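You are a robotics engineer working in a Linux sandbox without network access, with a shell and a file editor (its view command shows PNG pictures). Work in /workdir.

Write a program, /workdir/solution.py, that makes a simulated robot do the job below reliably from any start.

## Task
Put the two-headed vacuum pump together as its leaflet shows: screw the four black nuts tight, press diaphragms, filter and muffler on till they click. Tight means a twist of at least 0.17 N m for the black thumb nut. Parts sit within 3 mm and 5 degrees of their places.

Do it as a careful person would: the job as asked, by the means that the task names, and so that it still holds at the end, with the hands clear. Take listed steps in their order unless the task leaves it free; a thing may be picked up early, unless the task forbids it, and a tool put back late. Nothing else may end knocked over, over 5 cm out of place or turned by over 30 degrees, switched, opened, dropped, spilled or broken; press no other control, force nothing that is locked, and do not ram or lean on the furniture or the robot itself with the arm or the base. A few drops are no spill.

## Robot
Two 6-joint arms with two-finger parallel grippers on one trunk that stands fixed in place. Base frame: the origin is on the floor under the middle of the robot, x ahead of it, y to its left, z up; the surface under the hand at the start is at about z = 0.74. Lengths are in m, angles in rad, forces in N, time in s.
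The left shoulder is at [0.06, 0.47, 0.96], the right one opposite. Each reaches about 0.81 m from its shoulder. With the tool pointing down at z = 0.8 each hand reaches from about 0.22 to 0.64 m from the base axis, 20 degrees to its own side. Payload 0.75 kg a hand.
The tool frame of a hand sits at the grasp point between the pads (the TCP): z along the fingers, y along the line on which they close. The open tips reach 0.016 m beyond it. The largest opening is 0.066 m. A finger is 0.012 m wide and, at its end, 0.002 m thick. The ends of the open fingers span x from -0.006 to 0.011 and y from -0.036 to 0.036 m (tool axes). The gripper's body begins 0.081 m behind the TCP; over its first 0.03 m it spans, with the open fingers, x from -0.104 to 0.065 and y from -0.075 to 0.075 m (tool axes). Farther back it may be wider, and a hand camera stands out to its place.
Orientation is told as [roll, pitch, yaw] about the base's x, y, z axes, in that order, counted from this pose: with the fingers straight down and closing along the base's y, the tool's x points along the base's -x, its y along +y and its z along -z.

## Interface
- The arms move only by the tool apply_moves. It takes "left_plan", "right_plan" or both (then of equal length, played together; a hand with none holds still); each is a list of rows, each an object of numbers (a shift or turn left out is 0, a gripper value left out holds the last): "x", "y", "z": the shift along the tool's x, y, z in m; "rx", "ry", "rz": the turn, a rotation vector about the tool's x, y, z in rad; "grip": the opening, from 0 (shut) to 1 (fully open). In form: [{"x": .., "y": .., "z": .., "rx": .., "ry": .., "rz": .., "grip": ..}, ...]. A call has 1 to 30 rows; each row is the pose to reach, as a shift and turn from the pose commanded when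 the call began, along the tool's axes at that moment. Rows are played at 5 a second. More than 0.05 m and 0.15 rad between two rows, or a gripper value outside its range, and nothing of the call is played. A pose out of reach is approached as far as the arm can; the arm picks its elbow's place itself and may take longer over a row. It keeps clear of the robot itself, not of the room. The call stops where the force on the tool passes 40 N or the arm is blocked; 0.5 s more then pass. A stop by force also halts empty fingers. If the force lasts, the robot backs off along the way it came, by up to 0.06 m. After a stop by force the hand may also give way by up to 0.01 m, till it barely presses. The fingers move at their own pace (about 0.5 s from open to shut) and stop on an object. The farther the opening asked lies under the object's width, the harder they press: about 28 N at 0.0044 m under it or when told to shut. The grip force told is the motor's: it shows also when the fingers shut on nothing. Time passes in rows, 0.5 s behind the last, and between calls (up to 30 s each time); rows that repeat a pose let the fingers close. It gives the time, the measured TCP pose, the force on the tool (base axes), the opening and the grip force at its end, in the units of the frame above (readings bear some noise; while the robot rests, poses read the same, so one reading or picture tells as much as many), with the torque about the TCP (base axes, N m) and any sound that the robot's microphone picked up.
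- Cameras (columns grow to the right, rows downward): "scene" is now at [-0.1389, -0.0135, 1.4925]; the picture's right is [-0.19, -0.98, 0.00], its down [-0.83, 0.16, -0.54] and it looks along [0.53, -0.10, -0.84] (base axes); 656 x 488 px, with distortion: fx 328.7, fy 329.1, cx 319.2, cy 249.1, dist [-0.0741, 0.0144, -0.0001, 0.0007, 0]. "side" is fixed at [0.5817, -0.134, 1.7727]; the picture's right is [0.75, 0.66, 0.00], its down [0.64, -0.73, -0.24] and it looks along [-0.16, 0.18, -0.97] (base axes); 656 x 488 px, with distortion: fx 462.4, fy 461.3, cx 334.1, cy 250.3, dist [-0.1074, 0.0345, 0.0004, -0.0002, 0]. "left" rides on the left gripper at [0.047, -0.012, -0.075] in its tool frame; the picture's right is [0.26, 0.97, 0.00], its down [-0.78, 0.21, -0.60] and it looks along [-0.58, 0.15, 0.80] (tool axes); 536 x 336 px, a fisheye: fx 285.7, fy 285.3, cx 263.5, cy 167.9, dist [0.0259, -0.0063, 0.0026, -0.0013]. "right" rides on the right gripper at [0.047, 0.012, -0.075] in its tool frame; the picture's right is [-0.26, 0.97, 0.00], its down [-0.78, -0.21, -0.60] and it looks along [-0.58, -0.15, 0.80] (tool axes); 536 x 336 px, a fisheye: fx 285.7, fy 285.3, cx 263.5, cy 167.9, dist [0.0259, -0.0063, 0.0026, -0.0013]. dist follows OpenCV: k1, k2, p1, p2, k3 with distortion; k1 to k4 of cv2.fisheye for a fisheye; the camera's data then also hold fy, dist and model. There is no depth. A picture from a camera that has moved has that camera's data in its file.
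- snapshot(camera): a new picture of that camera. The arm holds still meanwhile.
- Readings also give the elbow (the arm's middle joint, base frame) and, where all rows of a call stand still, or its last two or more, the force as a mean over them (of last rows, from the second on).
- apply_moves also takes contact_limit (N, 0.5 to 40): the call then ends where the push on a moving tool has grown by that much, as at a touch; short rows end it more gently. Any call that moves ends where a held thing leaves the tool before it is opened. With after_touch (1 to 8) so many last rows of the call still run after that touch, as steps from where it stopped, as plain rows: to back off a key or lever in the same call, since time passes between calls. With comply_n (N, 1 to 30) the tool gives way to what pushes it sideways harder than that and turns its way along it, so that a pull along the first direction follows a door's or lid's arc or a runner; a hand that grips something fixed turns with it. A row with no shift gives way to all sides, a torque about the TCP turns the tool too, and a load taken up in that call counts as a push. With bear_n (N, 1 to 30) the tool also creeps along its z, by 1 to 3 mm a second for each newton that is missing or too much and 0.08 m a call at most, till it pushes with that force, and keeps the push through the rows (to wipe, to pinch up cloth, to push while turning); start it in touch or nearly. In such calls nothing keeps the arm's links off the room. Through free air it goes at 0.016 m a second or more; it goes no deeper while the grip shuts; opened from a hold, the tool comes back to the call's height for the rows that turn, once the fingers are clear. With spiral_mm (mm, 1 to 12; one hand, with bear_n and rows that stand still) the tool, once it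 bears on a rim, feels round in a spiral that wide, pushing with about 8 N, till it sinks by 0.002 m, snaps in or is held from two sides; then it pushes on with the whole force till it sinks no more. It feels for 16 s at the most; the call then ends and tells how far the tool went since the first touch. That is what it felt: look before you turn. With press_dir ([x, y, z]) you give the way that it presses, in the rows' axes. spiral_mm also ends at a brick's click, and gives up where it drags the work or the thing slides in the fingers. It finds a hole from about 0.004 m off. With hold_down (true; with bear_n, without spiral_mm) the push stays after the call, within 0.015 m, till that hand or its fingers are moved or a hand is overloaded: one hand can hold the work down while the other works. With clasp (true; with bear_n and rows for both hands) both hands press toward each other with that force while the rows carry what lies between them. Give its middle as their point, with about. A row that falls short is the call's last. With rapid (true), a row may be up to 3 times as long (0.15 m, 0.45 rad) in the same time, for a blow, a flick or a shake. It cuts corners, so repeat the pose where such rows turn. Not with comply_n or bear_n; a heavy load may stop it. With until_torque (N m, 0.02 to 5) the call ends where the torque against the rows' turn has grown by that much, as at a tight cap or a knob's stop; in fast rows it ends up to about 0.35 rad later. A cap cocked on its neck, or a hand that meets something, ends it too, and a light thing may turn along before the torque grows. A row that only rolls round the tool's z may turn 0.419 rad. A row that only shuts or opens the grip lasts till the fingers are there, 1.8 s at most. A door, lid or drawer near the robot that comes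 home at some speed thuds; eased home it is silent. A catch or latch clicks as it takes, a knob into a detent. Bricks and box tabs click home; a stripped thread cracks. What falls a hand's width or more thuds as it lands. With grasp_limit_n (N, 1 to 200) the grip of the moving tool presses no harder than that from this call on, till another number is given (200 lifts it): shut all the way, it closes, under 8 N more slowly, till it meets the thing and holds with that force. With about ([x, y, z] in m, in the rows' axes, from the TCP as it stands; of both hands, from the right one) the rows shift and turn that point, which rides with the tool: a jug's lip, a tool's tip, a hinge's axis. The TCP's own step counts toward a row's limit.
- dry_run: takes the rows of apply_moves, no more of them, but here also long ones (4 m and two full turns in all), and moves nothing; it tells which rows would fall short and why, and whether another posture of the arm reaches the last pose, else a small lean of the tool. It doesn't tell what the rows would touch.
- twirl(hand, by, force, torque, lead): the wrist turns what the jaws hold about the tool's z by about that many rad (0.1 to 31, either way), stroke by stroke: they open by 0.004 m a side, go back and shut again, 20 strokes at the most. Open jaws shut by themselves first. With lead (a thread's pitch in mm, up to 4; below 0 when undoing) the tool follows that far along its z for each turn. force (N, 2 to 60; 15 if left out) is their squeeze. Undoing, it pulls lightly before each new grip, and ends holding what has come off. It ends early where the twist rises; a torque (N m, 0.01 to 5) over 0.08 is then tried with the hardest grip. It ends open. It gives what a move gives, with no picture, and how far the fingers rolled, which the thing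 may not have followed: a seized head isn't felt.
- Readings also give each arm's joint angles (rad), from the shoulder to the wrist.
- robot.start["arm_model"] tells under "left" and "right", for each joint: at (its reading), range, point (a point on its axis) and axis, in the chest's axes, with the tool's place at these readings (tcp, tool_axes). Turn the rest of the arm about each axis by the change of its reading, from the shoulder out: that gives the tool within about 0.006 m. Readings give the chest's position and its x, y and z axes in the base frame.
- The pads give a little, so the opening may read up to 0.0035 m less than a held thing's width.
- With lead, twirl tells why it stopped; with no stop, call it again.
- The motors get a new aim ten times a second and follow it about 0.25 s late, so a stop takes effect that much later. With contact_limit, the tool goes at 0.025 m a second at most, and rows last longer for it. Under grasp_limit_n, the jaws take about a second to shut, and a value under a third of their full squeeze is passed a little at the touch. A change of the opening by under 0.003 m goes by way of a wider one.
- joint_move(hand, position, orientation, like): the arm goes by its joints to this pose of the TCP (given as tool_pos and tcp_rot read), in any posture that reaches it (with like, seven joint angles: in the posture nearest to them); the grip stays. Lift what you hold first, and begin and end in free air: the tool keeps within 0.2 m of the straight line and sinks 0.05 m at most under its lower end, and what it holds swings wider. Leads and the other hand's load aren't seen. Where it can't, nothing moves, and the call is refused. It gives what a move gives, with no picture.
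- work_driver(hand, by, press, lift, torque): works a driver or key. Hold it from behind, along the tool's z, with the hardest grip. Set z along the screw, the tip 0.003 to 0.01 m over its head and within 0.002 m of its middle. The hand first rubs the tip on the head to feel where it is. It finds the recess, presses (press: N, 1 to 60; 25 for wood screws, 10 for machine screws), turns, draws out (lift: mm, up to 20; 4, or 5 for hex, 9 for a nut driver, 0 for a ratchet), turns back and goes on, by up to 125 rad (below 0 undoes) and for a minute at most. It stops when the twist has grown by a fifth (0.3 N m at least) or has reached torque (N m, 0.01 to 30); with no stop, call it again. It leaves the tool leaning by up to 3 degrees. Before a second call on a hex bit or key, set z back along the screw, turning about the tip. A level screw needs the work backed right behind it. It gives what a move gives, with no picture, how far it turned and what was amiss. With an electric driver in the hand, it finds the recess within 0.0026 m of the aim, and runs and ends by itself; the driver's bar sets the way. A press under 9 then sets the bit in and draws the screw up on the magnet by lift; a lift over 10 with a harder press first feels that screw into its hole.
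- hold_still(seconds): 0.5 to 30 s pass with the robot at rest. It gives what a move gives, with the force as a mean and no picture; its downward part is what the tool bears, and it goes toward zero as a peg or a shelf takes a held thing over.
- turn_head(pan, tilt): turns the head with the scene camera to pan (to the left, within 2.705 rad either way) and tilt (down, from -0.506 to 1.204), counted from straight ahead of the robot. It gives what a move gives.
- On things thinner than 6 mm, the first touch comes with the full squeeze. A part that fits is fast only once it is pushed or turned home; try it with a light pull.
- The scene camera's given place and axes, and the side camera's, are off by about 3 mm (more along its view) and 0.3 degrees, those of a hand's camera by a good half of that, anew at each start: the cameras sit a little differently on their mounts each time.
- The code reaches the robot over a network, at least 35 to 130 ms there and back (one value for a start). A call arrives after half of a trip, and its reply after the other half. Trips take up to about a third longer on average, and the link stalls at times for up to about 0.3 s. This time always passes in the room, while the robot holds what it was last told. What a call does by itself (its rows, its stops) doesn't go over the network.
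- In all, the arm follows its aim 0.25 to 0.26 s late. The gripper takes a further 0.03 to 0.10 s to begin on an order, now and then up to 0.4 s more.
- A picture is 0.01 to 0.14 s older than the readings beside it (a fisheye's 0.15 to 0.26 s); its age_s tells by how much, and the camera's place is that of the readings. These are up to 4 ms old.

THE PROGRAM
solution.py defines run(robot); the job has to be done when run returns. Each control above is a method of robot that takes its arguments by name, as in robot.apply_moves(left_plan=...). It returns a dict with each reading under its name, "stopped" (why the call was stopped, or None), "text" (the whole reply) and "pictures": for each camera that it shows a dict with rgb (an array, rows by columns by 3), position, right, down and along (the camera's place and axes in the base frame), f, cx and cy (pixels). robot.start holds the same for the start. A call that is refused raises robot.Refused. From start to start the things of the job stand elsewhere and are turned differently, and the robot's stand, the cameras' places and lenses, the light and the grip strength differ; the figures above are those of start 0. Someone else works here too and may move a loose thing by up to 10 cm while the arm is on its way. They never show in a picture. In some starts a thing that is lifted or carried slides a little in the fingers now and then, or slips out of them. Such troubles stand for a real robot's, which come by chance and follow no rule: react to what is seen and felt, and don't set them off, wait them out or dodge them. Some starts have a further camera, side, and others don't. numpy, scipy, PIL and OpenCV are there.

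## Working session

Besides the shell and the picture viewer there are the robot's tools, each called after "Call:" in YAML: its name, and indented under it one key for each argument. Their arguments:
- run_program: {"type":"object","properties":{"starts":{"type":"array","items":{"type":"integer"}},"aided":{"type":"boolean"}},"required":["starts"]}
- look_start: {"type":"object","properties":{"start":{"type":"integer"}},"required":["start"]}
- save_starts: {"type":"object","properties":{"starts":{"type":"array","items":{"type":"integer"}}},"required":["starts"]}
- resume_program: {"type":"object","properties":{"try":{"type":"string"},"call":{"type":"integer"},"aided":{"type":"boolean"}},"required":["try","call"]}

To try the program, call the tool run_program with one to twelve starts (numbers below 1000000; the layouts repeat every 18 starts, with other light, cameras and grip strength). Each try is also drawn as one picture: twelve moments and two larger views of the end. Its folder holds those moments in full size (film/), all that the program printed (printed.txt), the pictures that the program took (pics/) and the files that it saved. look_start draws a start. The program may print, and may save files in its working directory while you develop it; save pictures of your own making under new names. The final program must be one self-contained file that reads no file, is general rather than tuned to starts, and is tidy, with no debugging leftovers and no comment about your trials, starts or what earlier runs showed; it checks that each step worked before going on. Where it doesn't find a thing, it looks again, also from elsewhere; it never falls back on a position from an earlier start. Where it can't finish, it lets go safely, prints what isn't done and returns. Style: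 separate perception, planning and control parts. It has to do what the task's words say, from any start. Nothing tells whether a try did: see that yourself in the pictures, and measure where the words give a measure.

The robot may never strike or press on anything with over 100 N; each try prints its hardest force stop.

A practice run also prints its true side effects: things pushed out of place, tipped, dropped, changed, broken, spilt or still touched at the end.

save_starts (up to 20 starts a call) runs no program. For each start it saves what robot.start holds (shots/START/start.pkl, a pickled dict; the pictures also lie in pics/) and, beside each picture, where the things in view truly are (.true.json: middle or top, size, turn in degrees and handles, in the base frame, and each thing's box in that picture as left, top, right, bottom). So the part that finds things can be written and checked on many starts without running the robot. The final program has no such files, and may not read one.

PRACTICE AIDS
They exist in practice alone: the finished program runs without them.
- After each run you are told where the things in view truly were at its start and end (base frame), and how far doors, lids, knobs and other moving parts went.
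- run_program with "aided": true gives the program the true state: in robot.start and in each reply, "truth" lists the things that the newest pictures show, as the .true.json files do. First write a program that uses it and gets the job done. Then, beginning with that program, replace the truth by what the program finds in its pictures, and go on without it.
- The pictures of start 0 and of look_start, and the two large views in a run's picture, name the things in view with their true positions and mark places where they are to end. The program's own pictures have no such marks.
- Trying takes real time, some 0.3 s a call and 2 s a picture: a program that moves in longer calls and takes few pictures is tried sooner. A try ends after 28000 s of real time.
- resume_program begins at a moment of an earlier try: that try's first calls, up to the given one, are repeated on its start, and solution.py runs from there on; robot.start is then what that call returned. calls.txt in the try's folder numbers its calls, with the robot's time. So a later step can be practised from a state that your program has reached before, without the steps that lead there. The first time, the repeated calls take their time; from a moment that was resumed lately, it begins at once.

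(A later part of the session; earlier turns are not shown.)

```bash
cd /workdir; cat src/d_perception.py
```

```text
# ======================================================================
# Perception
# ======================================================================

GUESSED = np.array([8 * MM, 8 * MM, 0, 0, 0, 0.15])
LYING = np.array([2.5 * MM, 2.5 * MM, 0, 0, 0, 0.04])
STANDING = np.array([0.5 * MM, 0.5 * MM, 0, 0, 0, 0.003])
HELD = np.array([0.25 * MM, 0.25 * MM, 1.5 * MM, 0.007, 0.007, 0.015])
JOSTLED = np.array([0.5 * MM, 0.5 * MM, 1.5 * MM, 0.03, 0.03, 0.015])
THREADED = np.array([0.05 * MM, 0.05 * MM, 0.7 * MM, 0, 0, 0])
PLACED = np.array([0.5 * MM, 0.5 * MM, 2.0 * MM, 0.01, 0.01, 0.005])
FITTED = np.array([0.15 * MM, 0.15 * MM, 0, 0, 0, 0.002])
FINGER_BLADE = np.array([[9, 0, 16.5], [-1, 0, 16.3], [9, 1.5, 16.3], [-20.5, 5, -43], [22, 5, -34.5],
                         [21, 24.5, -41.5], [-21, 22, -45], [-23, 9, -76], [-22, 22, -75]]) * MM
FINGER_KNUCKLE = np.array([[16.5, 5, -32.5], [18.5, 24, -34], [21, 5.5, -40], [25.5, 28.5, -42], [23.5, 6, -46.5],
                           [28, 26, -50.5], [17, 7, -69], [21, 24, -74], [-20, 7, -75], [-20, 22, -75]]) * MM
FINGER_EDGES = (((-2.4, 0.3, 11.7), (-15.6, 3.7, -27.3), (-1, 0, 0), 20),
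                ((9.4, 2.3, 13.7), (15.4, 12.1, -13.5), (1, 0, 0), 16),
                ((1.0, 0.0, 16.2), (8.0, 0.2, 16.7), (0, 0, 1), 4))


def finger_mask(lens, mount, opening, size, margin):
    """The pixels of a hand's picture that its fingers cover."""
    mask = np.zeros(size, np.uint8)
    share = np.linspace(0, 1, 5)[:, None, None]
    for corners in (FINGER_BLADE, FINGER_KNUCKLE):
        i, j = np.triu_indices(len(corners), 1)
        points = (corners[i] * share + corners[j] * (1 - share)).reshape(-1, 3) + [0, opening / 2, 0]
        for side in (1, -1):
            pixels = lens.project(mount.inv(points * [1, side, 1]))
            cv2.fillConvexPoly(mask, cv2.convexHull(np.round(pixels).astype(np.int32)), 1)
    return cv2.dilate(mask, cv2.getStructuringElement(cv2.MORPH_ELLIPSE, (2 * margin + 1,) * 2)) > 0


def sample(image, pixels):
    """The image's values at these pixels, interpolated."""
    shape = pixels.shape[:-1]
    flat = pixels.reshape(-1, 2).astype(np.float32)
    count = len(flat)
    flat = np.vstack([flat, np.zeros((-count % 1024, 2), np.float32)]).reshape(-1, 1024, 2)
    values = cv2.remap(image, flat, None, cv2.INTER_LINEAR, borderMode=cv2.BORDER_REPLICATE)
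    return values.reshape(-1, *image.shape[2:])[:count].reshape(shape + image.shape[2:])


def find_mount(pictures, mount, opening):
    """Where a hand's camera truly sits on the tool, from the outline of the dark, open fingers in its pictures."""
    lens = Lens(pictures[0])
    points, along, outward = np.hstack([
        (np.linspace(a, b, n) * MM + [0, opening / 2, 0], [np.subtract(b, a)] * n, [out] * n) * np.array([1, side, 1])
        for a, b, out, n in FINGER_EDGES for side in (1, -1)])
    images = [cv2.GaussianBlur(picture["rgb"].max(2).astype(np.float32), (0, 0), 0.8) for picture in pictures]
    for width, step, gap in ((7 * MM, 1 * MM, 3.0), (1 * MM, 0.2 * MM, 1.2)):
        pixels, ahead, outside = [lens.project(mount.inv(points + 1e-4 * unit(d))) for d in (0 * along, along, outward)]
        normal = unit(ahead - pixels)[:, ::-1] * [1, -1]
        normal *= gap * np.sign(np.sum((outside - pixels) * normal, 1, keepdims=True))
        shifts = grid(*[(width, step)] * 3)
        pixels = lens.project(mount.inv(points - shifts[:, None]))
        score = sum(np.clip(sample(image, pixels + normal) - sample(image, pixels - normal), 0, 70).sum(1)
                    for image in images)
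        mount = mount.shifted(shifts[score.argmax()])
    return mount


TONES = ("mat", "dark", "red", "blue", "sky", "brass", "light")
CHROMA = np.array([[0.274, 0.397], [0.335, 0.347], [0.56, 0.23], [0.19, 0.32], [0.18, 0.37], [0.45, 0.39]])
MAT, DARK, LIGHT = map(TONES.index, ("mat", "dark", "light"))
KIN = np.array([TONES.index({"light": "dark", "sky": "blue"}.get(name, name)) for name in TONES])


def tones_of(rgb):
    """Sorts balanced colours into the tones, by their shares of red and green and by their brightness."""
    total = rgb.sum(-1) + 1e-3
    tone = np.linalg.norm(rgb[..., None, :2] / total[..., None, None] - CHROMA, axis=-1).argmin(-1)
    tone[(tone == MAT) & (total < 210)] = DARK
    tone[(tone == DARK) & (total > 570)] = LIGHT
    return tone


class Body:
    """A frame with a pose in its parent (or in the room). spread is the covariance that the last fit left."""

    def __init__(self, pose, parent=None):
        self.pose, self.parent, self.spread = pose, parent, np.zeros((6, 6))

    @property
    def place(self):
        return self.pose if self.parent is None else self.parent.place @ self.pose

    @property
    def lineage(self):
        return [self] + (self.parent.lineage if self.parent else [])

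    def pixel_motion(self, motion, points):
        """How pixels move with this body's three shifts and three turns, given how they move with its points."""
        axes = self.parent.place.R if self.parent else np.eye(3)
        return np.concatenate([motion @ axes, np.cross((points - self.place.p)[:, None], motion) @ axes], -1)


class Camera(Body):
    """A camera. Its gain makes the green mat in the given picture come out in the mat's own colour."""

    def __init__(self, picture, pose, parent=None):
        super().__init__(pose, parent)
        rgb = picture["rgb"].reshape(-1, 3).astype(float)
        green = (rgb[:, 1] > 1.2 * rgb[:, 0]) & (rgb[:, 1] > 0.98 * rgb[:, 2]) & (rgb[:, 1] > 50)
        self.gain = PAINT["mat"] / np.median(rgb[green], 0) if green.mean() > 0.01 else np.ones(3)


class Item(Body):
    """A part. play is one sigma of each shift and turn (in the room's axes) by which a fit may move it.

    edges and support tell how many of its edge points were last in view, and the share confirmed.
    """

    def __init__(self, kind, pose, play=LYING):
        super().__init__(pose)
        self.kind, self.shape, self.play = kind, kind.shape, play
        self.edges, self.support = 0, 0.0

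    def attach(self, parent, play):
        self.pose, self.parent, self.play = (parent.place.inv @ self.place if parent else self.place), parent, play

    def slack(self):
        """A square root of the covariance that its play amounts to; a round part doesn't turn about its axis."""
        root = np.kron(np.eye(2), self.parent.place.R.T if self.parent else np.eye(3)) * self.play
        if not self.kind.period:
            root[3:] -= np.outer(self.pose.R[:, 2], self.pose.R[:, 2]) @ root[3:]
        return root


class View:
    """A picture, its camera, and the pixels that are blind."""

    def __init__(self, picture, camera, blind=None):
        self.rgb = picture["rgb"].astype(np.float32)
        self.smooth = cv2.GaussianBlur(self.rgb, (0, 0), 0.6)
        self.tones = tones_of(self.smooth * camera.gain)
        self.lens, self.camera = Lens(picture), camera
        self.clear = np.zeros(self.rgb.shape[:2], bool)
        self.clear[2:-2, 2:-2] = True
        if blind is not None:
            self.clear &= ~blind

    @property
    def eye(self):
        return self.camera.place.p

    def project(self, points):
        return self.lens.project(self.camera.place.inv(points))

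    def rays(self, pixels):
        return self.lens.rays(pixels) @ self.camera.place.R.T

    def index(self, pixels):
        x, y = np.round(pixels[..., 0]).astype(int), np.round(pixels[..., 1]).astype(int)
        return np.clip(y, 0, self.clear.shape[0] - 1), np.clip(x, 0, self.clear.shape[1] - 1)

    def shows(self, pixels):
        return self.clear[self.index(pixels)]

    def on_plane(self, pixels, height):
        rays, eye = self.rays(pixels), self.eye
        return eye + rays * ((height - eye[2]) / np.minimum(rays[..., 2], -0.05))[..., None]


def cast_scene(eye, items, rays, chord=0.0):
    """For rays from eye: the depth of the first hit, the item hit and the colour to expect."""
    depth, owner = np.full(len(rays), np.inf), np.full(len(rays), -1)
    colour = np.tile(PAINT["mat"], (len(rays), 1))
    for index, item in enumerate(items):
        pose = item.place
        towards = pose(item.shape.middle) - eye
        near = np.flatnonzero(towards @ towards - (rays @ towards) ** 2 < item.shape.radius ** 2)
        if len(near):
            d, which, face = item.shape.cast(pose.inv(eye), rays[near] @ pose.R, chord)
            first = d < depth[near]
            hit = near[first]
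            depth[hit], owner[hit] = d[first], index
            colour[hit] = item.shape.colours[which[first], face[first]]
    return depth, owner, colour


class Edges:
    """The points on the items' edges that the view should show, and the change of colour across each.

    Edges between two black faces are left out: they hardly show.
    """

    def __init__(self, view, items, pitch=4.0):
        eye = view.eye
        points, tangents, owner = [np.zeros((0, 3))], [np.zeros((0, 3))], [np.zeros(0, int)]
        for index, item in enumerate(items):
            pose = item.place
            spacing = pitch * np.linalg.norm(pose(item.shape.middle) - eye) / view.lens.focal[0]
            p, t = item.shape.outline(pose.inv(eye), spacing)
            points.append(pose(p))
            tangents.append(t @ pose.R.T)
            owner.append(np.full(len(p), index))
        points, tangents, owner = np.vstack(points), np.vstack(tangents), np.concatenate(owner)
        pixels = view.project(points)
        ahead = unit(points - eye) @ view.camera.place.R[:, 2] > 0.3
        keep = np.flatnonzero(view.shows(pixels) & ahead)
        reach = np.linalg.norm(points[keep] - eye, axis=1)
        keep = keep[cast_scene(eye, items, unit(points[keep] - eye), 0.05 * MM)[0] > reach - 0.6 * MM]
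        self.view, self.points, self.owner, self.pixels = view, points[keep], owner[keep], pixels[keep]
        self.along = unit(view.project(self.points + tangents[keep] * 1e-4) - self.pixels)
        self.normal = self.along[:, ::-1] * [1, -1]
        self.change = np.zeros((len(keep), 3))
        if len(keep):
            beside = np.vstack([self.pixels + 1.2 * self.normal, self.pixels - 1.2 * self.normal])
            colour = cast_scene(eye, items, view.rays(beside))[2]
            self.change = colour[:len(keep)] - colour[len(keep):]
            black = (colour.max(1) > PAINT["hole"].max()) & (colour.max(1) <= PAINT["black"].max())
            self.keep(~black.reshape(2, -1).all(0))

    def keep(self, chosen):
        for name in ("points", "owner", "pixels", "along", "normal", "change"):
            setattr(self, name, getattr(self, name)[chosen])

    def strength(self, gradient):
        """How well colour gradients (point, candidate, rgb) across the edges agree with the expected change."""
        size = np.linalg.norm(self.change, axis=1)[:, None]
        signed = np.einsum("nkc,nc->nk", gradient, unit(self.change))
        plain = np.linalg.norm(gradient, axis=-1)
        return np.where(size > 110, np.maximum(signed, 0), np.maximum(signed, 0.7 * plain))

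    def match(self, width):
        """The offset along each normal to the likeliest edge in the picture, and its weight."""
        if not len(self.owner):
            return np.zeros(0), np.zeros(0)
        steps = np.arange(-width - 1.0, width + 1.01, 0.5)
        line = self.pixels[:, None] + steps[None, :, None] * self.normal[:, None]
        profile = sum(sample(self.view.smooth, line + s * self.along[:, None]) for s in (-1.0, 0.0, 1.0)) / 3
        strength = self.strength(profile[:, 2:] - profile[:, :-2])
        left, mid, right, offsets = strength[:, :-2], strength[:, 1:-1], strength[:, 2:], steps[2:-2]
        peak = (mid >= left) & (mid > right) & (mid > 3.0) & self.view.shows(line[:, 2:-2])
        score = peak * np.sqrt(np.minimum(mid, 60)) * np.exp(-(offsets / width) ** 2)
        rows, best = np.arange(len(score)), score.argmax(1)
        left, mid, right = left[rows, best], mid[rows, best], right[rows, best]
        offset = offsets[best] + 0.25 * (left - right) / np.minimum(left - 2 * mid + right, -1e-6)
        found = score[rows, best] > 0
        return np.where(found, offset, 0.0), found * np.minimum(mid / 20, 1.0)

    def motion(self, items, bodies):
        """How each pixel moves as each body moves: (point, 2, body, 6)."""
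        view = self.view
        slope = np.stack([view.project(self.points + d) - self.pixels for d in np.eye(3) * 1e-5], -1) / 1e-5
        result = np.zeros((len(self.owner), 2, len(bodies), 6))
        for index, body in enumerate(bodies):
            sign = (np.array([body in item.lineage for item in items], int) - (body in view.camera.lineage))[self.owner]
            own = sign != 0
            result[own, :, index] = body.pixel_motion(slope[own], self.points[own]) * sign[own, None, None]
        return result


def fit(view, items, slacks, searches=(6, 3, 2)):
    """Adjusts bodies till the items' edges agree with the picture.

    slacks gives, for each body that may move, a square root of the covariance of its pose.
    searches: how many pixels to either side an edge is sought, round by round.
    """
    bodies, roots = list(slacks), np.array(list(slacks.values()))
    starts, state = [body.pose for body in bodies], np.zeros(6 * len(bodies))
    for search in searches:
        edges = Edges(view, items)
        offset, weight = edges.match(search)
        slope = np.einsum("nu,nubk->nbk", edges.normal, edges.motion(items, bodies))
        slope = np.einsum("nbk,bkj->nbj", slope, roots).reshape(len(offset), len(state))
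        step = np.zeros(len(state))
        for width in np.geomspace(search * 0.7, max(0.5, search * 0.2), 5):
            w = weight / (1 + ((offset - slope @ step) / width) ** 2) ** 2
            spread = np.linalg.inv(slope.T @ (slope * w[:, None]) + np.eye(len(state)))
            step = spread @ (slope.T @ (w * offset) - state)
        state += step
        for index, (body, root) in enumerate(zip(bodies, roots)):
            own = slice(6 * index, 6 * index + 6)
            body.pose, body.spread = starts[index].moved(root @ state[own]), root @ spread[own, own] @ root.T
    confirmed = (weight > 0.2) & (np.abs(offset - slope @ step) < 1.0)
    for index, item in enumerate(items):
        item.edges = int((edges.owner == index).sum())
        item.support = confirmed[edges.owner == index].mean() if item.edges else 0.0


def refit(view, items, item, steps):
    """Fits one part anew from each of these steps (in the room's axes); keeps a fit that is clearly better."""
    close = [other for other in items if np.linalg.norm(other.place.p - item.place.p) < 0.15]
    start, axes = item.pose, np.kron(np.eye(2), item.parent.place.R if item.parent else np.eye(3))
    fits = [(max(0.5, item.support + 0.1), start, item.support)]
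    for step in steps:
        item.pose = start.moved(step @ axes)
        fit(view, close, {item: 2 * item.slack()}, (5, 3, 2))
        fits.append((item.support * (item.edges > 10) - 5 * np.linalg.norm(step[:3]), item.pose, item.support))
    _, item.pose, item.support = max(fits, key=lambda each: each[0])


def scan(view, items, body, steps):
    """Tries these steps on a body and keeps the one with which the edges agree best."""
    edges = Edges(view, items, 6.0)
    moving = np.flatnonzero(np.abs(edges.motion(items, [body])).sum((1, 2, 3)) > 0)
    if len(moving) < 6:
        return
    edges.keep(moving[::max(1, len(moving) // 250)])
    pixels = edges.pixels[:, None] + np.einsum("nuk,sk->nsu", edges.motion(items, [body])[:, :, 0], steps)
    soft, across = cv2.GaussianBlur(view.rgb, (0, 0), 1.3), 1.5 * edges.normal[:, None]
    strength = edges.strength(sample(soft, pixels + across) - sample(soft, pixels - across))
    score = np.where(view.shows(pixels), np.sqrt(np.minimum(strength, 70)), 2.0).sum(0)
    body.pose = body.pose.moved(steps[score.argmax()])


def grid(*ranges):
    """All combinations of values; each range is (half its width, its step)."""
    axes = [np.arange(-round(width / step), round(width / step) + 1) * step for width, step in ranges]
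    return np.stack(np.meshgrid(*axes, indexing="ij"), -1).reshape(-1, len(ranges))


def sweep_aim(view, items, body, angle):
    """Finds the aim of the camera that this body carries, when it may be off by this angle."""
    turns = grid((angle, 0.009), (angle, 0.009), (angle * 0.6, 0.035)) @ view.camera.place.R.T
    scan(view, items, body, np.hstack([np.cross(view.eye - body.pose.p, turns), turns]))


class Likeness:
    """How far a picture bears out an item's colours.

    seen: the share of it, and of the pixels round it, that should show. inside: how well it has its colours there.
    around: the share of the pixels round it that don't have its tone. ground: the share of them that show the mat.
    """

    def __init__(self, view, item, items):
        self.seen = self.inside = self.around = self.ground = 0.0
        shape, eye, size = item.shape, view.eye, np.array(view.clear.shape[::-1])
        if unit(item.place(shape.middle) - eye) @ view.camera.place.R[:, 2] < 0.5:
            return
        corners = view.project(item.place(shape.middle + grid(*[(1, 1)] * 3) * (shape.high - shape.low) / 2))
        low, high = np.maximum(corners.min(0), -80), np.minimum(corners.max(0), size + 80)
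        if np.any(high <= low):
            return
        step = int(np.sqrt(np.prod(high - low) / 2500)) + 1
        lattice = np.stack(np.meshgrid(*[np.arange(int(a) - 4 * step, b + 4 * step, step) for a, b in zip(low, high)]))
        pixels = lattice.reshape(2, -1).T
        rays = view.rays(pixels)
        depth, _, colour = cast_scene(eye, [item], rays)
        free = view.shows(pixels) & (cast_scene(eye, [i for i in items if i is not item], rays)[0] >= depth)
        own = np.isfinite(depth)
        near, far = [cv2.dilate(own.reshape(lattice.shape[1:]).astype(np.uint8), np.ones((n, n))).ravel() > 0
                     for n in (3, 7)]
        if np.sum(own & free) * step ** 2 >= 25:
            found, expected, ring = KIN[view.tones[view.index(pixels)]], KIN[tones_of(colour)], far & ~near
            self.seen = np.mean(free[own | ring])
            self.inside = np.mean(np.where(found == expected, 1.0, 0.4 * (found != MAT))[own & free])
            beside = np.append(found[ring & free], MAT)
            self.around, self.ground = np.mean(beside != KIN[TONES.index(item.kind.tone)]), np.mean(beside == MAT)

    @property
    def merit(self):
        return self.inside * self.around


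def patches(view, chosen, height):
    """The patches of the chosen pixels, laid out at a height: (middle, length, heading) of each."""
    mask = cv2.morphologyEx(chosen.astype(np.uint8), cv2.MORPH_OPEN, np.ones((2, 2)))
    contours, tree = cv2.findContours(mask, cv2.RETR_CCOMP, cv2.CHAIN_APPROX_NONE)
    found = []
    for number, contour in enumerate(contours):
        if len(contour) > 7 and tree[0, number, 3] < 0:
            middle, sides, angle = cv2.minAreaRect(view.on_plane(contour[:, 0] - 0.5, height)[:, :2].astype(np.float32))
            found.append((np.array(middle), max(sides), np.radians(angle + 90 * (sides[1] > sides[0]))))
    return found


def unexplained(view, items):
    """The pixels that show neither the mat nor a known item."""
    strange, covered = (view.tones != MAT) & view.clear, np.zeros(view.clear.shape, np.uint8)
    rows, columns = np.nonzero(strange)
    if len(rows):
        covered[rows, columns] = cast_scene(view.eye, items, view.rays(np.column_stack([columns, rows])))[1] >= 0
    return strange & ~cv2.dilate(covered, np.ones((5, 5))).astype(bool)


def guesses(view, kind, strange):
    """Poses at which a part of this kind may be lying."""
    def toned(name):
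        return patches(view, strange & (view.tones == TONES.index(name)), TABLE + kind.mark)

    if kind is DRIVE:
        reds, blues = [[middle for middle, length, _ in toned(name) if 0.02 < length < 0.1] for name in ("red", "blue")]
        return [level([*(red + blue) / 2, TABLE], np.arctan2(red[0] - blue[0], blue[1] - red[1])) @ Pose([0.05, 0, 0])
                for red in reds for blue in blues if abs(np.linalg.norm(red - blue) - 2 * BLOCK_Y * MM) < 0.02]
    deep, wide, height = kind.shape.high - kind.shape.low
    size, across = max(deep, wide), np.pi / 2 * (wide > deep)
    found = toned(kind.tone) + patches(view, strange, TABLE + min(kind.mark, height / 2))
    return [level([*middle, TABLE], heading + across + extra) for middle, length, heading in found
            for extra in ((0, np.pi) if kind.period > np.pi else (0,))
            if 0.45 * size < length < 1.25 * size + 2.5 * height]


def detect(view, kind, poses, items):
    """The part of this kind that the picture shows best near one of these poses, or None."""
    best, best_merit = None, 0.0
    for pose in poses:
        item = Item(kind, pose, GUESSED)
        close = [other for other in items if np.linalg.norm(other.place.p - pose.p) < 0.3]
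        if Likeness(view, item, close).merit < 0.45:
            continue
        fit(view, close + [item], {item: item.slack()}, (5, 3, 2, 2))
        like = Likeness(view, item, close)
        merit = like.merit + 0.2 * item.support
        plain = like.seen > 0.7 and like.inside > 0.62 and like.around > 0.8 and like.ground > 0.45
        if plain and item.support > 0.6 and merit > best_merit:
            best, best_merit = item, merit
    return best


class Bench:
    """What is known of the parts, kept up from picture to picture. The drive is the landmark for all else."""

    def __init__(self):
        self.items, self.drive, self.origin = [], None, None
        self.overview, self.open_ground = None, None

    def others(self, item):
        return [other for other in self.items if other is not item]

    def loose(self, kinds=PARTS):
        return [item for item in self.items if item.kind in kinds and item.parent is None]

    def missing(self, doubtful=()):
        counted = [item.kind for item in self.items if item not in doubtful]
        return [kind for kind in (DRIVE,) + PARTS if counted.count(kind) < kind.count]

    def backing(self):
        """The share of the edges of the drive, and of what is fitted to it, that the last picture confirmed."""
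        pump = [item for item in self.items if self.drive in item.lineage]
        return (sum(item.support * item.edges for item in pump) + 30) / (sum(item.edges for item in pump) + 40)

    @property
    def astray(self):
        return self.backing() < 0.45 and self.drive.parent is None

    def track(self, view, carrier, root, searches):
        """Fits the parts and the camera's carrier to a picture; root is the slack of that carrier."""
        before = {item: item.pose for item in self.items}
        fit(view, self.items, {carrier: root, **{item: item.slack() for item in self.items}}, searches)
        for item in self.items:
            if item.support < 0.45 or item.edges < 10:
                item.pose = before[item]

    def seek_drive(self, view, reach, angle):
        """Seeks the drive this far round its known place, and keeps a place that the picture bears out clearly."""
        drive, before, backing = self.drive, self.drive.pose, self.backing()
        for share in (1.0, 0.3):
            steps = grid(*[(share * reach, share * reach / 12)] * 2, (share * angle, share * angle / 6))
            scan(view, self.items, drive, np.insert(steps, [2, 2, 2], 0.0, 1))
        fit(view, self.items, {drive: np.diag(GUESSED)})
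        if self.backing() < max(0.6, backing + 0.2):
            drive.pose = before
            fit(view, self.items, {drive: np.zeros((6, 6))}, (2,))

    def review(self, view):
        """Forgets the loose parts that the picture shows to be gone; looks for missing ones, and anew for doubtful ones."""
        for item in self.loose():
            if item.support < 0.7:
                like = Likeness(view, item, self.items)
                if like.seen > 0.75 and (like.inside < 0.5 or max(like.around, item.support) < 0.4):
                    self.items.remove(item)
        doubtful = [item for item in self.loose() if item.edges > 15 and item.support < 0.45]
        strange = None
        for kind in self.missing(doubtful):
            while kind in self.missing(doubtful) and (self.drive or kind is DRIVE):
                known = [item for item in self.items if item not in doubtful]
                strange = unexplained(view, known) if strange is None else strange
                item = detect(view, kind, list(filter(self.within, guesses(view, kind, strange))), known)
                if item is None:
                    break
                self.add(item, doubtful)
                strange = None

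    def add(self, item, doubtful):
        """Takes in a newly found part, in the stead of doubtful ones that lie in its place or are one too many."""
        item.play = STANDING if item.kind is DRIVE else LYING
        if item.kind is DRIVE:
            self.drive, self.origin = item, item.pose
        self.items.append(item)
        for other in sorted(set(doubtful) & set(self.items), key=lambda other: span(other.place, item.place)):
            overlap = item.shape.distance(item.place.inv(other.place.p + MM * UP)) < 5 * MM
            if overlap or sum(each.kind is other.kind for each in self.items) > other.kind.count:
                self.items.remove(other)

    def within(self, pose):
        """Whether a place belongs to this kit's part of the bench."""
        return 0.2 < pose.p[0] < 0.9 and abs(pose.p[1] - (self.drive.pose.p[1] if self.drive else 0.0)) < 0.44

    def map_ground(self, view):
        """Keeps, from a picture of the whole bench, where nothing but the mat and the known parts are."""
        other = cv2.morphologyEx(unexplained(view, self.items).astype(np.uint8), cv2.MORPH_OPEN, np.ones((2, 2)))
        self.overview, self.open_ground = view, view.clear & (other == 0)

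    def on_mat(self, points):
        return self.open_ground[self.overview.index(self.overview.project(points))].all(-1)
```

```bash
cd /workdir; cat src/e_planning.py
```

```text
# ======================================================================
# Planning
# ======================================================================

JOINTS = [0, 1, 3, 4, 5, 6]
WRIST_TO_TCP = 0.2
EASY_REACH = 0.575
DROOP, HOVER = 13 * MM, 20 * MM
RELAY_COST, STROKE_COST, HARD = 6.0, 5.0, 19.0
PAD, HEEL = np.array([4.0, 0.0, 14.0]) * MM, np.array([9.0, 0.0, 16.4]) * MM
TILTS = np.radians(np.r_[8:48:4, 48:61:3])


class ArmModel:
    """An arm's kinematics, and a running estimate of how far its tool truly lies from where it is read.

    That offset is taken as linear in errors of the joints, of the tool's mount and of the base, and in sag;
    a last term holds what is left, and fades as the hand moves on.
    """
    LEFTOVER = np.array([0.7 * MM] * 3 + [0.004] * 3)

    def __init__(self, start, side):
        model, chest = start["arm_model"][side], np.array(start["chest position"])
        self.zero, self.limits = np.array(model["at"])[JOINTS], np.array(model["range"])[JOINTS]
        self.points, self.axes = np.array(model["point"])[JOINTS] + chest, unit(np.array(model["axis"])[JOINTS])
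        self.home = Pose(model["tcp"] + chest, orthonormal(np.array(model["tool_axes"]).T))
        self.shoulder = self.points[1]
        sigma = np.r_[[0.04] * 6, [0.03] * 4, [3 * MM] * 3, [0.01] * 3, [8 * MM] * 3, [0.015] * 3, self.LEFTOVER]
        self.errors, self.doubt = np.zeros(len(sigma)), np.diag(sigma ** 2)
        for q in ([0.3, 0.8, 0.8, 0, 1.1, 0], [0.8, 0.5, 1.2, 0, 1.4, 0.7], [0.8, 0.9, 0.7, 0, 1.0, 0]):
            shift = self.terms(*self.forward(np.array(q)))[:3]
            gain = self.doubt @ shift.T @ np.linalg.inv(shift @ self.doubt @ shift.T + np.eye(3) * (12 * MM) ** 2)
            self.doubt -= gain @ shift @ self.doubt

    def forward(self, q):
        """The tool's pose as it would be read, and the Jacobian."""
        R, t, axes, points = np.eye(3), np.zeros(3), np.empty((6, 3)), np.empty((6, 3))
        for i, (axis, point) in enumerate(zip(self.axes, self.points)):
            axes[i], points[i] = R @ axis, R @ point + t
            R = R @ turn(axis * (q[i] - self.zero[i]))
            t = points[i] - R @ point
        pose = Pose(t, R) @ self.home
        return pose, np.vstack([np.cross(axes, pose.p - points).T, axes.T])

    @staticmethod
    def terms(pose, jacobian):
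        sag = jacobian[:, 1:5] * jacobian[2, 1:5] * [1, 1, 4, 4]
        return np.hstack([jacobian, sag, np.kron(np.eye(2), pose.R), np.eye(6), np.eye(6)])

    def offset(self, q):
        """The step from the read pose to the true one, and its covariance."""
        terms = self.terms(*self.forward(q))
        return terms @ self.errors, terms @ self.doubt @ terms.T

    def learn(self, q, offset, spread):
        """Takes over what a picture has told of the offset."""
        terms = self.terms(*self.forward(q))
        before = terms @ self.doubt @ terms.T
        gain = self.doubt @ terms.T @ np.linalg.inv(before)
        self.errors = self.errors + gain @ (offset - terms @ self.errors)
        self.doubt = self.doubt - gain @ (before - spread) @ gain.T

    def fade(self, travel):
        kept = np.r_[np.ones(len(self.errors) - 6), [np.exp(-travel / 0.12)] * 6]
        self.errors = self.errors * kept
        self.doubt = self.doubt * np.outer(kept, kept)
        self.doubt[-6:, -6:] += np.diag((1 - kept[-6:] ** 2) * self.LEFTOVER ** 2 + (0.12 * self.LEFTOVER) ** 2)

    def heading(self, point):
        return np.arctan2(point[1] - self.shoulder[1], point[0] - self.shoulder[0])

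    def stretch(self, pose):
        return np.linalg.norm(pose.p - WRIST_TO_TCP * pose.R[:, 2] - self.shoulder)

    def drawn_in(self, pose):
        """This pose, leant as far as it takes to bring it within reach."""
        excess = max(0.0, self.stretch(pose) - EASY_REACH - 0.015)
        return pose.swung(pose.p, unit(np.cross(pose.R[:, 2], pose.p - self.shoulder)) * excess / WRIST_TO_TCP)

    def spin(self, start, end):
        """How far the hand turns about the upright between two poses, the way round that its wrist can go."""
        a, b = self.solve(start), self.solve(end)
        return 0.0 if a is None or b is None else (b - a)[[0, 5]] @ np.sign(self.axes[[0, 5], 2])

    def solve(self, target, guess=None, true=True):
        """The joint readings that put the tool at this pose (true, or as read), or None."""
        if self.stretch(target) > 0.63:
            return None
        if guess is None:
            swing = (self.heading(target.p) - self.heading(self.home.p)) * self.axes[0, 2]
            guess = [self.zero[0] + swing, 0.7, 1.0, 0.0, 1.1, 0.0]
        q = np.array(guess, float)
        for _ in range(25):
            pose, jacobian = self.forward(q)
            miss = (pose.moved(self.terms(pose, jacobian) @ self.errors) if true else pose).step_to(target)
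            if np.abs(miss).max() < 2e-5:
                q[5] = wrap(q[5])
                return q if np.all((q > self.limits[:, 0]) & (q < self.limits[:, 1])) else None
            step = np.linalg.solve(jacobian.T @ jacobian + 1e-6 * np.eye(6), jacobian.T @ miss)
            q += step * min(1.0, 0.5 / np.abs(step).max())
            q[2] = max(q[2], 0.35)
        return None

    def strain(self, target):
        """A cost for how awkward this pose is to the arm; infinite out of reach."""
        q = self.solve(target)
        if q is None:
            return np.inf
        stretch = self.stretch(self.forward(q)[0])
        excess = np.array([(stretch - EASY_REACH) / 0.01, (0.6 - q[4]) / 0.2, (q[1] - self.limits[1, 1] + 0.08) / 0.03])
        return np.inf if excess.max() > 1.75 else np.sum(np.maximum(excess, 0) ** 2)


def box_points(x, y, z, pitch):
    """Points over the faces of a box (mm)."""
    cells = np.stack(np.meshgrid(*[np.linspace(a, b, int((b - a) / pitch) + 2) for a, b in (x, y, z)]), -1)
    cells = cells.reshape(-1, 3)
    return cells[np.any((cells == cells.min(0)) | (cells == cells.max(0)), 1)] * MM


def finger_points():
    slices = []
    for back in np.r_[0:36:3, 36:97:6]:
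        x = (max(-23, -1 - 0.34 * back), 9 + 0.25 * back if back < 50 else 28)
        slices.append(box_points(x, (0, min(28, 2.2 + 0.36 * back)), (16.4 - back, 16.4 - back), 4))
    return np.unique(np.vstack(slices), axis=0)


FINGER = finger_points()
HAND_BODY = np.vstack([box_points((-22, 22), (-75, 75), (-106, -81), 8), box_points((44, 66), (-24, 24), (-97, -77), 8),
                       box_points((-48, 22), (-22, 22), (-160, -106), 14),
                       box_points((-104, -60), (-22, 22), (-150, -105), 12),
                       box_points((-30, 30), (-30, 30), (-240, -160), 20)])
ROBOT_BASE = Item(Kind("robot's base", Shape([box((-200, 215), (-700, 700), (0, 845), "black")]), 1, "dark", 0, 0), Pose())


def finger_pair(opening):
    finger = FINGER + [0, opening / 2, 0]
    return np.vstack([finger, finger * [1, -1, 1]])


def gaps(points, obstacles, reach):
    """The least distance of the points from each obstacle that they come within reach of."""
    found = []
    for item in obstacles + [ROBOT_BASE]:
        local = item.place.inv(points)
        near = np.all((local > item.shape.low - reach) & (local < item.shape.high + reach), 1)
        if near.any():
            found.append(item.shape.distance(local[near]).min())
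    return found


def crowding(tool, opening, obstacles):
    """A cost for how near the hand comes to other things; infinite where it would touch one."""
    fingers, body = finger_pair(opening), tool(HAND_BODY)
    ends = fingers[:, 2] > 3 * MM
    spare = np.r_[np.array(gaps(tool(fingers[ends]), obstacles, 0.01)) - 0.8 * MM,
                  np.array(gaps(tool(fingers[~ends]), obstacles, 0.01)) - 2.5 * MM,
                  np.array(gaps(body, obstacles, 0.015) + [body[:, 2].min() - TABLE]) - 6 * MM]
    return np.inf if spare.min() < 0 else np.sum((np.maximum(0.0, 6 * MM - spare) / (3 * MM)) ** 2)


def grip_pose(hold, tilt, heading):
    """The tool's pose in the frame of a part that it holds, leaning by tilt and pointing along heading."""
    R = leaning((0, 0, 0), 0.0, tilt).R
    return level(hold.at, heading) @ Pose([-(R @ PAD)[0], 0, hold.tips - (R @ HEEL)[2]], R)


def backed_off(tool, distance):
    """The pose from which the hand comes to this one: above it and a little behind."""
    return tool.shifted(distance * unit(UP - tool.R[:, 2]))


def lean_cost(tilt):
    return (tilt / 0.25) ** 2


class Site:
    """A place at which an arm is to take a part up or put it down, with room to lift it by rise."""

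    def __init__(self, model, pose, obstacles, rise=0.03):
        self.model, self.pose, self.rise = model, pose, rise
        self.obstacles = [item for item in obstacles if np.linalg.norm(item.place.p - pose.p) < 0.35]
        self.known = {}

    def cost(self, tool, opening):
        """How awkward it is to stand at this pose with the fingers open, and to come and go."""
        lifted = tool.shifted(self.rise * UP)
        if max(self.model.stretch(tool), self.model.stretch(lifted)) > EASY_REACH + 0.04:
            return np.inf
        cost = 0.0
        for term in (lambda: self.model.strain(tool), lambda: crowding(tool, opening, self.obstacles),
                     lambda: self.model.strain(lifted),
                     lambda: crowding(backed_off(tool, 0.015), opening, self.obstacles)):
            if np.isfinite(cost):
                cost += term()
        return cost

    def options(self, hold, tilt):
        """The cost of each heading (in the part's frame) along which the hand can hold the part here."""
        if (hold, tilt) not in self.known:
            aside = wrap(hold.headings + self.pose.yaw - self.model.heading(self.pose.p))
            costs = {heading: 0.6 * angle ** 2 + self.cost(self.pose @ grip_pose(hold, tilt, heading), hold.opening)
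                     for heading, angle in zip(hold.headings, aside) if abs(angle) < 1.4 or len(aside) == 2}
            self.known[hold, tilt] = {heading: cost for heading, cost in costs.items() if np.isfinite(cost)}
        return self.known[hold, tilt]

    def effort(self, hold):
        """The least cost of holding the part here, the lean's included."""
        least = np.inf
        for tilt in TILTS:
            if lean_cost(tilt) < least - 1:
                least = min([least] + [lean_cost(tilt) + cost for cost in self.options(hold, tilt).values()])
        return least


class Transfer:
    """One carry of a part by one arm: the hold, the tool's pose in the part's frame, and where it is let go."""

    def __init__(self, cost, item, model, hold, grip, goal):
        self.cost, self.item, self.model, self.hold, self.grip = cost, item, model, hold, grip
        self.origin, self.goal = item.place, goal

    @property
    def is_relay(self):
        return self.goal.p[2] < TABLE + 0.01


def cheapest(plans):
    return min(filter(None, plans), key=lambda plan: plan.cost, default=None)


def plan_transfer(item, hold, source, goal):
    """The best way to carry a part from one site to another with this hold, or None."""
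    best = None
    sites = sorted((source, goal), key=lambda site: -len(site.known))
    for tilt in TILTS:
        least = lean_cost(tilt) + 8 * (hold is not item.kind.holds[0])
        if best and best.cost < least + 1:
            break
        if all(site.options(hold, tilt) for site in sites):
            for take, take_cost in source.options(hold, tilt).items():
                for give, give_cost in goal.options(hold, tilt).items():
                    cost = least + take_cost + give_cost
                    if (give == take or not item.kind.period) and (not best or cost < best.cost):
                        best = Transfer(cost, item, source.model, hold, grip_pose(hold, tilt, take),
                                        goal.pose @ level((0, 0, 0), give - take))
    return best


def likenesses(kind, pose):
    """The poses that are as good as this one to a part of this kind."""
    return [pose, pose @ level((0, 0, 0), np.pi)] if kind.period == np.pi else [pose]


def free_spots(bench, item, models, shunned=None):
    """Poses at which there is room to lay a part down, away from the shunned part; the handiest for these arms first."""
    size = (item.shape.high - item.shape.low)[:2] / (2 * MM)
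    outline = box_points((-size[0] - 12, size[0] + 12), (-size[1] - 12, size[1] + 12), (0, 0), 12)
    places = np.pad(grid((0.15, 0.015), (0.32, 0.02)), ((0, 0), (0, 1))) + [0.46, 0.0, TABLE]
    if shunned:
        places = places[np.linalg.norm(places - shunned.place.p, axis=1) > 0.2]
    far = sum(np.maximum(0, np.linalg.norm((places - model.shoulder)[:, :2], axis=1) - 0.55) ** 2 for model in models)
    handiness = far / 0.04 ** 2 + np.linalg.norm(places - item.place.p, axis=1) / 0.15
    spots = []
    for yaw in (np.radians([0, -25, 25, -50, 50, -75, 75]) if item.kind.period else [0.0]):
        points = places[:, None] + level((0, 0, 0), yaw)(outline)
        room = np.min([other.shape.distance(other.place.inv(points + 5 * MM * UP)).min(1) - 0.03 * (other is bench.drive)
                       for other in bench.others(item)], 0)
        cost = handiness + np.maximum(0, 0.02 - room) / 0.005 + 2 * yaw ** 2
        spots += [(cost[i], level(places[i], yaw)) for i in np.flatnonzero((room > 0) & bench.on_mat(points))]
    return [pose for _, pose in sorted(spots, key=lambda spot: spot[0])]


class Errand:
    """The ways in which the arms can bring a loose part to a seat."""

    def __init__(self, bench, item, seat, models):
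        self.bench, self.item, self.obstacles = bench, item, bench.others(item)
        self.sources = [Site(model, item.place, self.obstacles) for model in models]
        self.goals = [Site(model, pose, self.obstacles, seat.mouth + HOVER - 6 * MM)
                      for model in models for pose in likenesses(item.kind, bench.drive.pose @ seat.pose)]

    def direct(self):
        return cheapest(plan_transfer(self.item, self.item.kind.holds[0], source, goal)
                        for source in self.sources for goal in self.goals if source.model is goal.model)

    def relay(self, shunned=None):
        """The carry to a spot on the mat from which the part can go on; its cost counts both carries."""
        item, main, relays = self.item, self.item.kind.holds[0], []
        takers = [(source, hold) for source in self.sources for hold in item.kind.holds if source.effort(hold) < np.inf]
        goals = sorted([goal for goal in self.goals if goal.effort(main) < np.inf], key=lambda goal: goal.effort(main))
        if not takers or not goals:
            return None
        taker = min(takers, key=lambda pair: pair[0].effort(pair[1]))[0]
        for spot in free_spots(self.bench, item, {taker.model, goals[0].model}, shunned)[:80]:
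            second = cheapest(plan_transfer(item, main, Site(goal.model, spot, self.obstacles), goal) for goal in goals)
            first = second and cheapest(plan_transfer(item, hold, source, Site(source.model, pose, self.obstacles))
                                        for source, hold in takers for pose in likenesses(item.kind, spot))
            if first:
                first.cost += second.cost + RELAY_COST
                relays.append(first)
            if len(relays) == 5:
                break
        return cheapest(relays)

    def effort(self, obstacles):
        """How hard the part would be to take up among these obstacles."""
        return min(Site(source.model, source.pose, obstacles).effort(hold)
                   for source in self.sources for hold in self.item.kind.holds)

    def drive_shift(self):
        """Where the drive would leave the most room beside the part, without touching another."""
        drive, place = self.bench.drive, self.item.place.p
        shoulder = min((source.model.shoulder for source in self.sources), key=lambda p: np.linalg.norm(p - place))
        lane = place + np.linspace(0, 0.06, 7)[:, None] * unit((shoulder - place) * [1, 1, 0]) + 0.02 * UP
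        foot = box_points(*zip(drive.shape.low[:2] / MM, drive.shape.high[:2] / MM), (3, 3), 8)
        best, best_worth = drive.pose, -np.inf
        for shift in grid((0.04, 0.005), (0.04, 0.005)):
            pose = self.bench.origin.shifted([*shift, 0])
            if np.hypot(*shift) < 0.041 and shift[0] <= 0:
                room = np.array(gaps(pose(foot), self.bench.loose(), 0.04) + [0.04])
                worth = drive.shape.distance(pose.inv(lane)).mean() + 0.5 * shift[0] - 0.3 * np.sum(0.04 - room.clip(0, 0.04))
                if room.min() > 4 * MM and worth > best_worth:
                    best, best_worth = pose, worth
        return best

    def clearing(self):
        """The carry of a neighbour, or the shift of the drive, that makes the part easier to take up; or None."""
        bench, models, drive = self.bench, [source.model for source in self.sources], self.bench.drive
        shifted = Item(DRIVE, self.drive_shift())
        gains = {other: self.effort([each for each in self.obstacles if each is not other]) for other in bench.loose()
                 if 0 < np.linalg.norm(other.place.p - self.item.place.p) < 0.17}
        gains[drive] = self.effort([each for each in self.obstacles if drive not in each.lineage] + [shifted])
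        other = min(gains, key=gains.get)
        if gains[other] >= self.effort(self.obstacles) - RELAY_COST:
            return None
        if other is not drive:
            return Errand(bench, other, nearest_seat(bench, other), models).relay(self.item)
        return cheapest(plan_transfer(drive, hold, Site(model, drive.pose, bench.loose()),
                                      Site(model, shifted.pose, bench.loose())) for model in models for hold in BY_BLOCK)


def nearest_seat(bench, item):
    return min((seat for seat in SEATS if seat.kind is item.kind),
               key=lambda seat: np.linalg.norm(bench.drive.pose(seat.pose.p) - item.place.p))


def plan_fetch(bench, item, seat, models, detour=False):
    """The next carry that helps a loose part to its seat: there, to a handier spot, or of something in its way."""
    errand = Errand(bench, item, seat, models)
    plan = (detour and errand.relay()) or errand.direct()
    if not plan or plan.cost > 2 * RELAY_COST:
        plan = cheapest([plan, errand.relay()])
    if not plan or (plan.cost > HARD and errand.effort(errand.obstacles) > 0.8 * HARD):
        plan = errand.clearing() or plan
    return plan


def plan_push(bench, item, touch, models):
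    """The best way to set the closed fingertips on a spot of a fitted part, or None."""
    sites = [Site(model, level(item.place.p, item.place.yaw), bench.others(item), 0.015) for model in models]
    return cheapest(plan_transfer(item, touch, site, site) for site in sites)


class Strokes:
    """How an arm turns a nut: leaning by tilt, it swings clockwise from the heading first to the heading last."""

    def __init__(self, model, tilt, first, last):
        self.model, self.grip, self.first, self.last = model, grip_pose(NUT.holds[0], tilt, 0.0), first, last
        self.width = first - last
        self.cost = 2.5 * tilt - self.width

    def needed(self, height):
        """How many strokes surely bring a nut down by this height; each may lose some turn as the pads find its flats."""
        return int(2 * np.pi * height / PITCH / max(self.width - 0.33, self.width / 2)) + 1

    def tool_at(self, nut, heading):
        return level(nut.place.p, heading) @ self.grip


def plan_strokes(bench, nut, seat, models):
    """The widest and most upright strokes with which a hand can turn this nut all the way down, or None."""
    hold, headings, plans = NUT.holds[0], np.radians(np.arange(-72, 73, 4)), []
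    for model in models:
        pose = level(bench.drive.pose(seat.pose.p), model.heading(nut.place.p))
        site = Site(model, pose, bench.others(nut), THREAD)
        for tilt in TILTS[:9]:
            tools = [pose @ grip_pose(hold, tilt, heading) for heading in headings]
            easy = np.r_[False, [site.cost(tool, hold.opening) < STROKE_COST for tool in tools], False]
            plans += [Strokes(model, tilt, pose.yaw + headings[high - 1], pose.yaw + headings[low])
                      for low, high in np.flatnonzero(np.diff(easy)).reshape(-1, 2) if high - low > 5]
    return cheapest(plans)


def between(start, end, pitch):
    """Poses along the straight way, this far apart."""
    step = start.step_to(end)
    return [start.moved(share * step) for share in np.linspace(0, 1, int(span(start, end) / pitch) + 3)[1:-1]]


def plan_route(model, start, end, opening, load, obstacles):
    """The poses by way of which the hand gets from start to end, as low as there is room.

    load is the part that it carries, or None. Room is kept below, since the arm sags and a load may slide.
    """
    points = np.vstack([finger_pair(opening), HAND_BODY])[::2]
    if load:
        points = np.vstack([points, load.pose(box_points(*zip(load.shape.low / MM, load.shape.high / MM), 5))])

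    def raised(tool, height):
        rise = max(0.0, height - tool(points)[:, 2].min())
        return model.drawn_in(tool.shifted(rise * UP - 0.25 * rise * unit(tool.R[:, 2] * LEVEL)))

    def room(tool):
        return min(gaps(np.vstack([tool(points), tool(points) - DROOP * UP]), obstacles, 8 * MM) + [8 * MM])

    margin, spin = np.clip(min(room(start), room(end)) - MM, 3 * MM, 6 * MM), model.spin(start, end)
    for height in TABLE + np.arange(0.025 if load else 0.055, 0.17, 0.01):
        way = [raised(start, height), raised(end, height)]
        if abs(spin) > 2.0:
            half = about_z(spin / 2)
            middle = Pose((way[0].p + way[1].p) / 2, orthonormal(half @ way[0].R + half.T @ way[1].R))
            way.insert(1, raised(middle, height))
        if all(room(tool) > margin for a, b in zip(way, way[1:]) for tool in between(a, b, 8 * MM)):
            break
    return way
```

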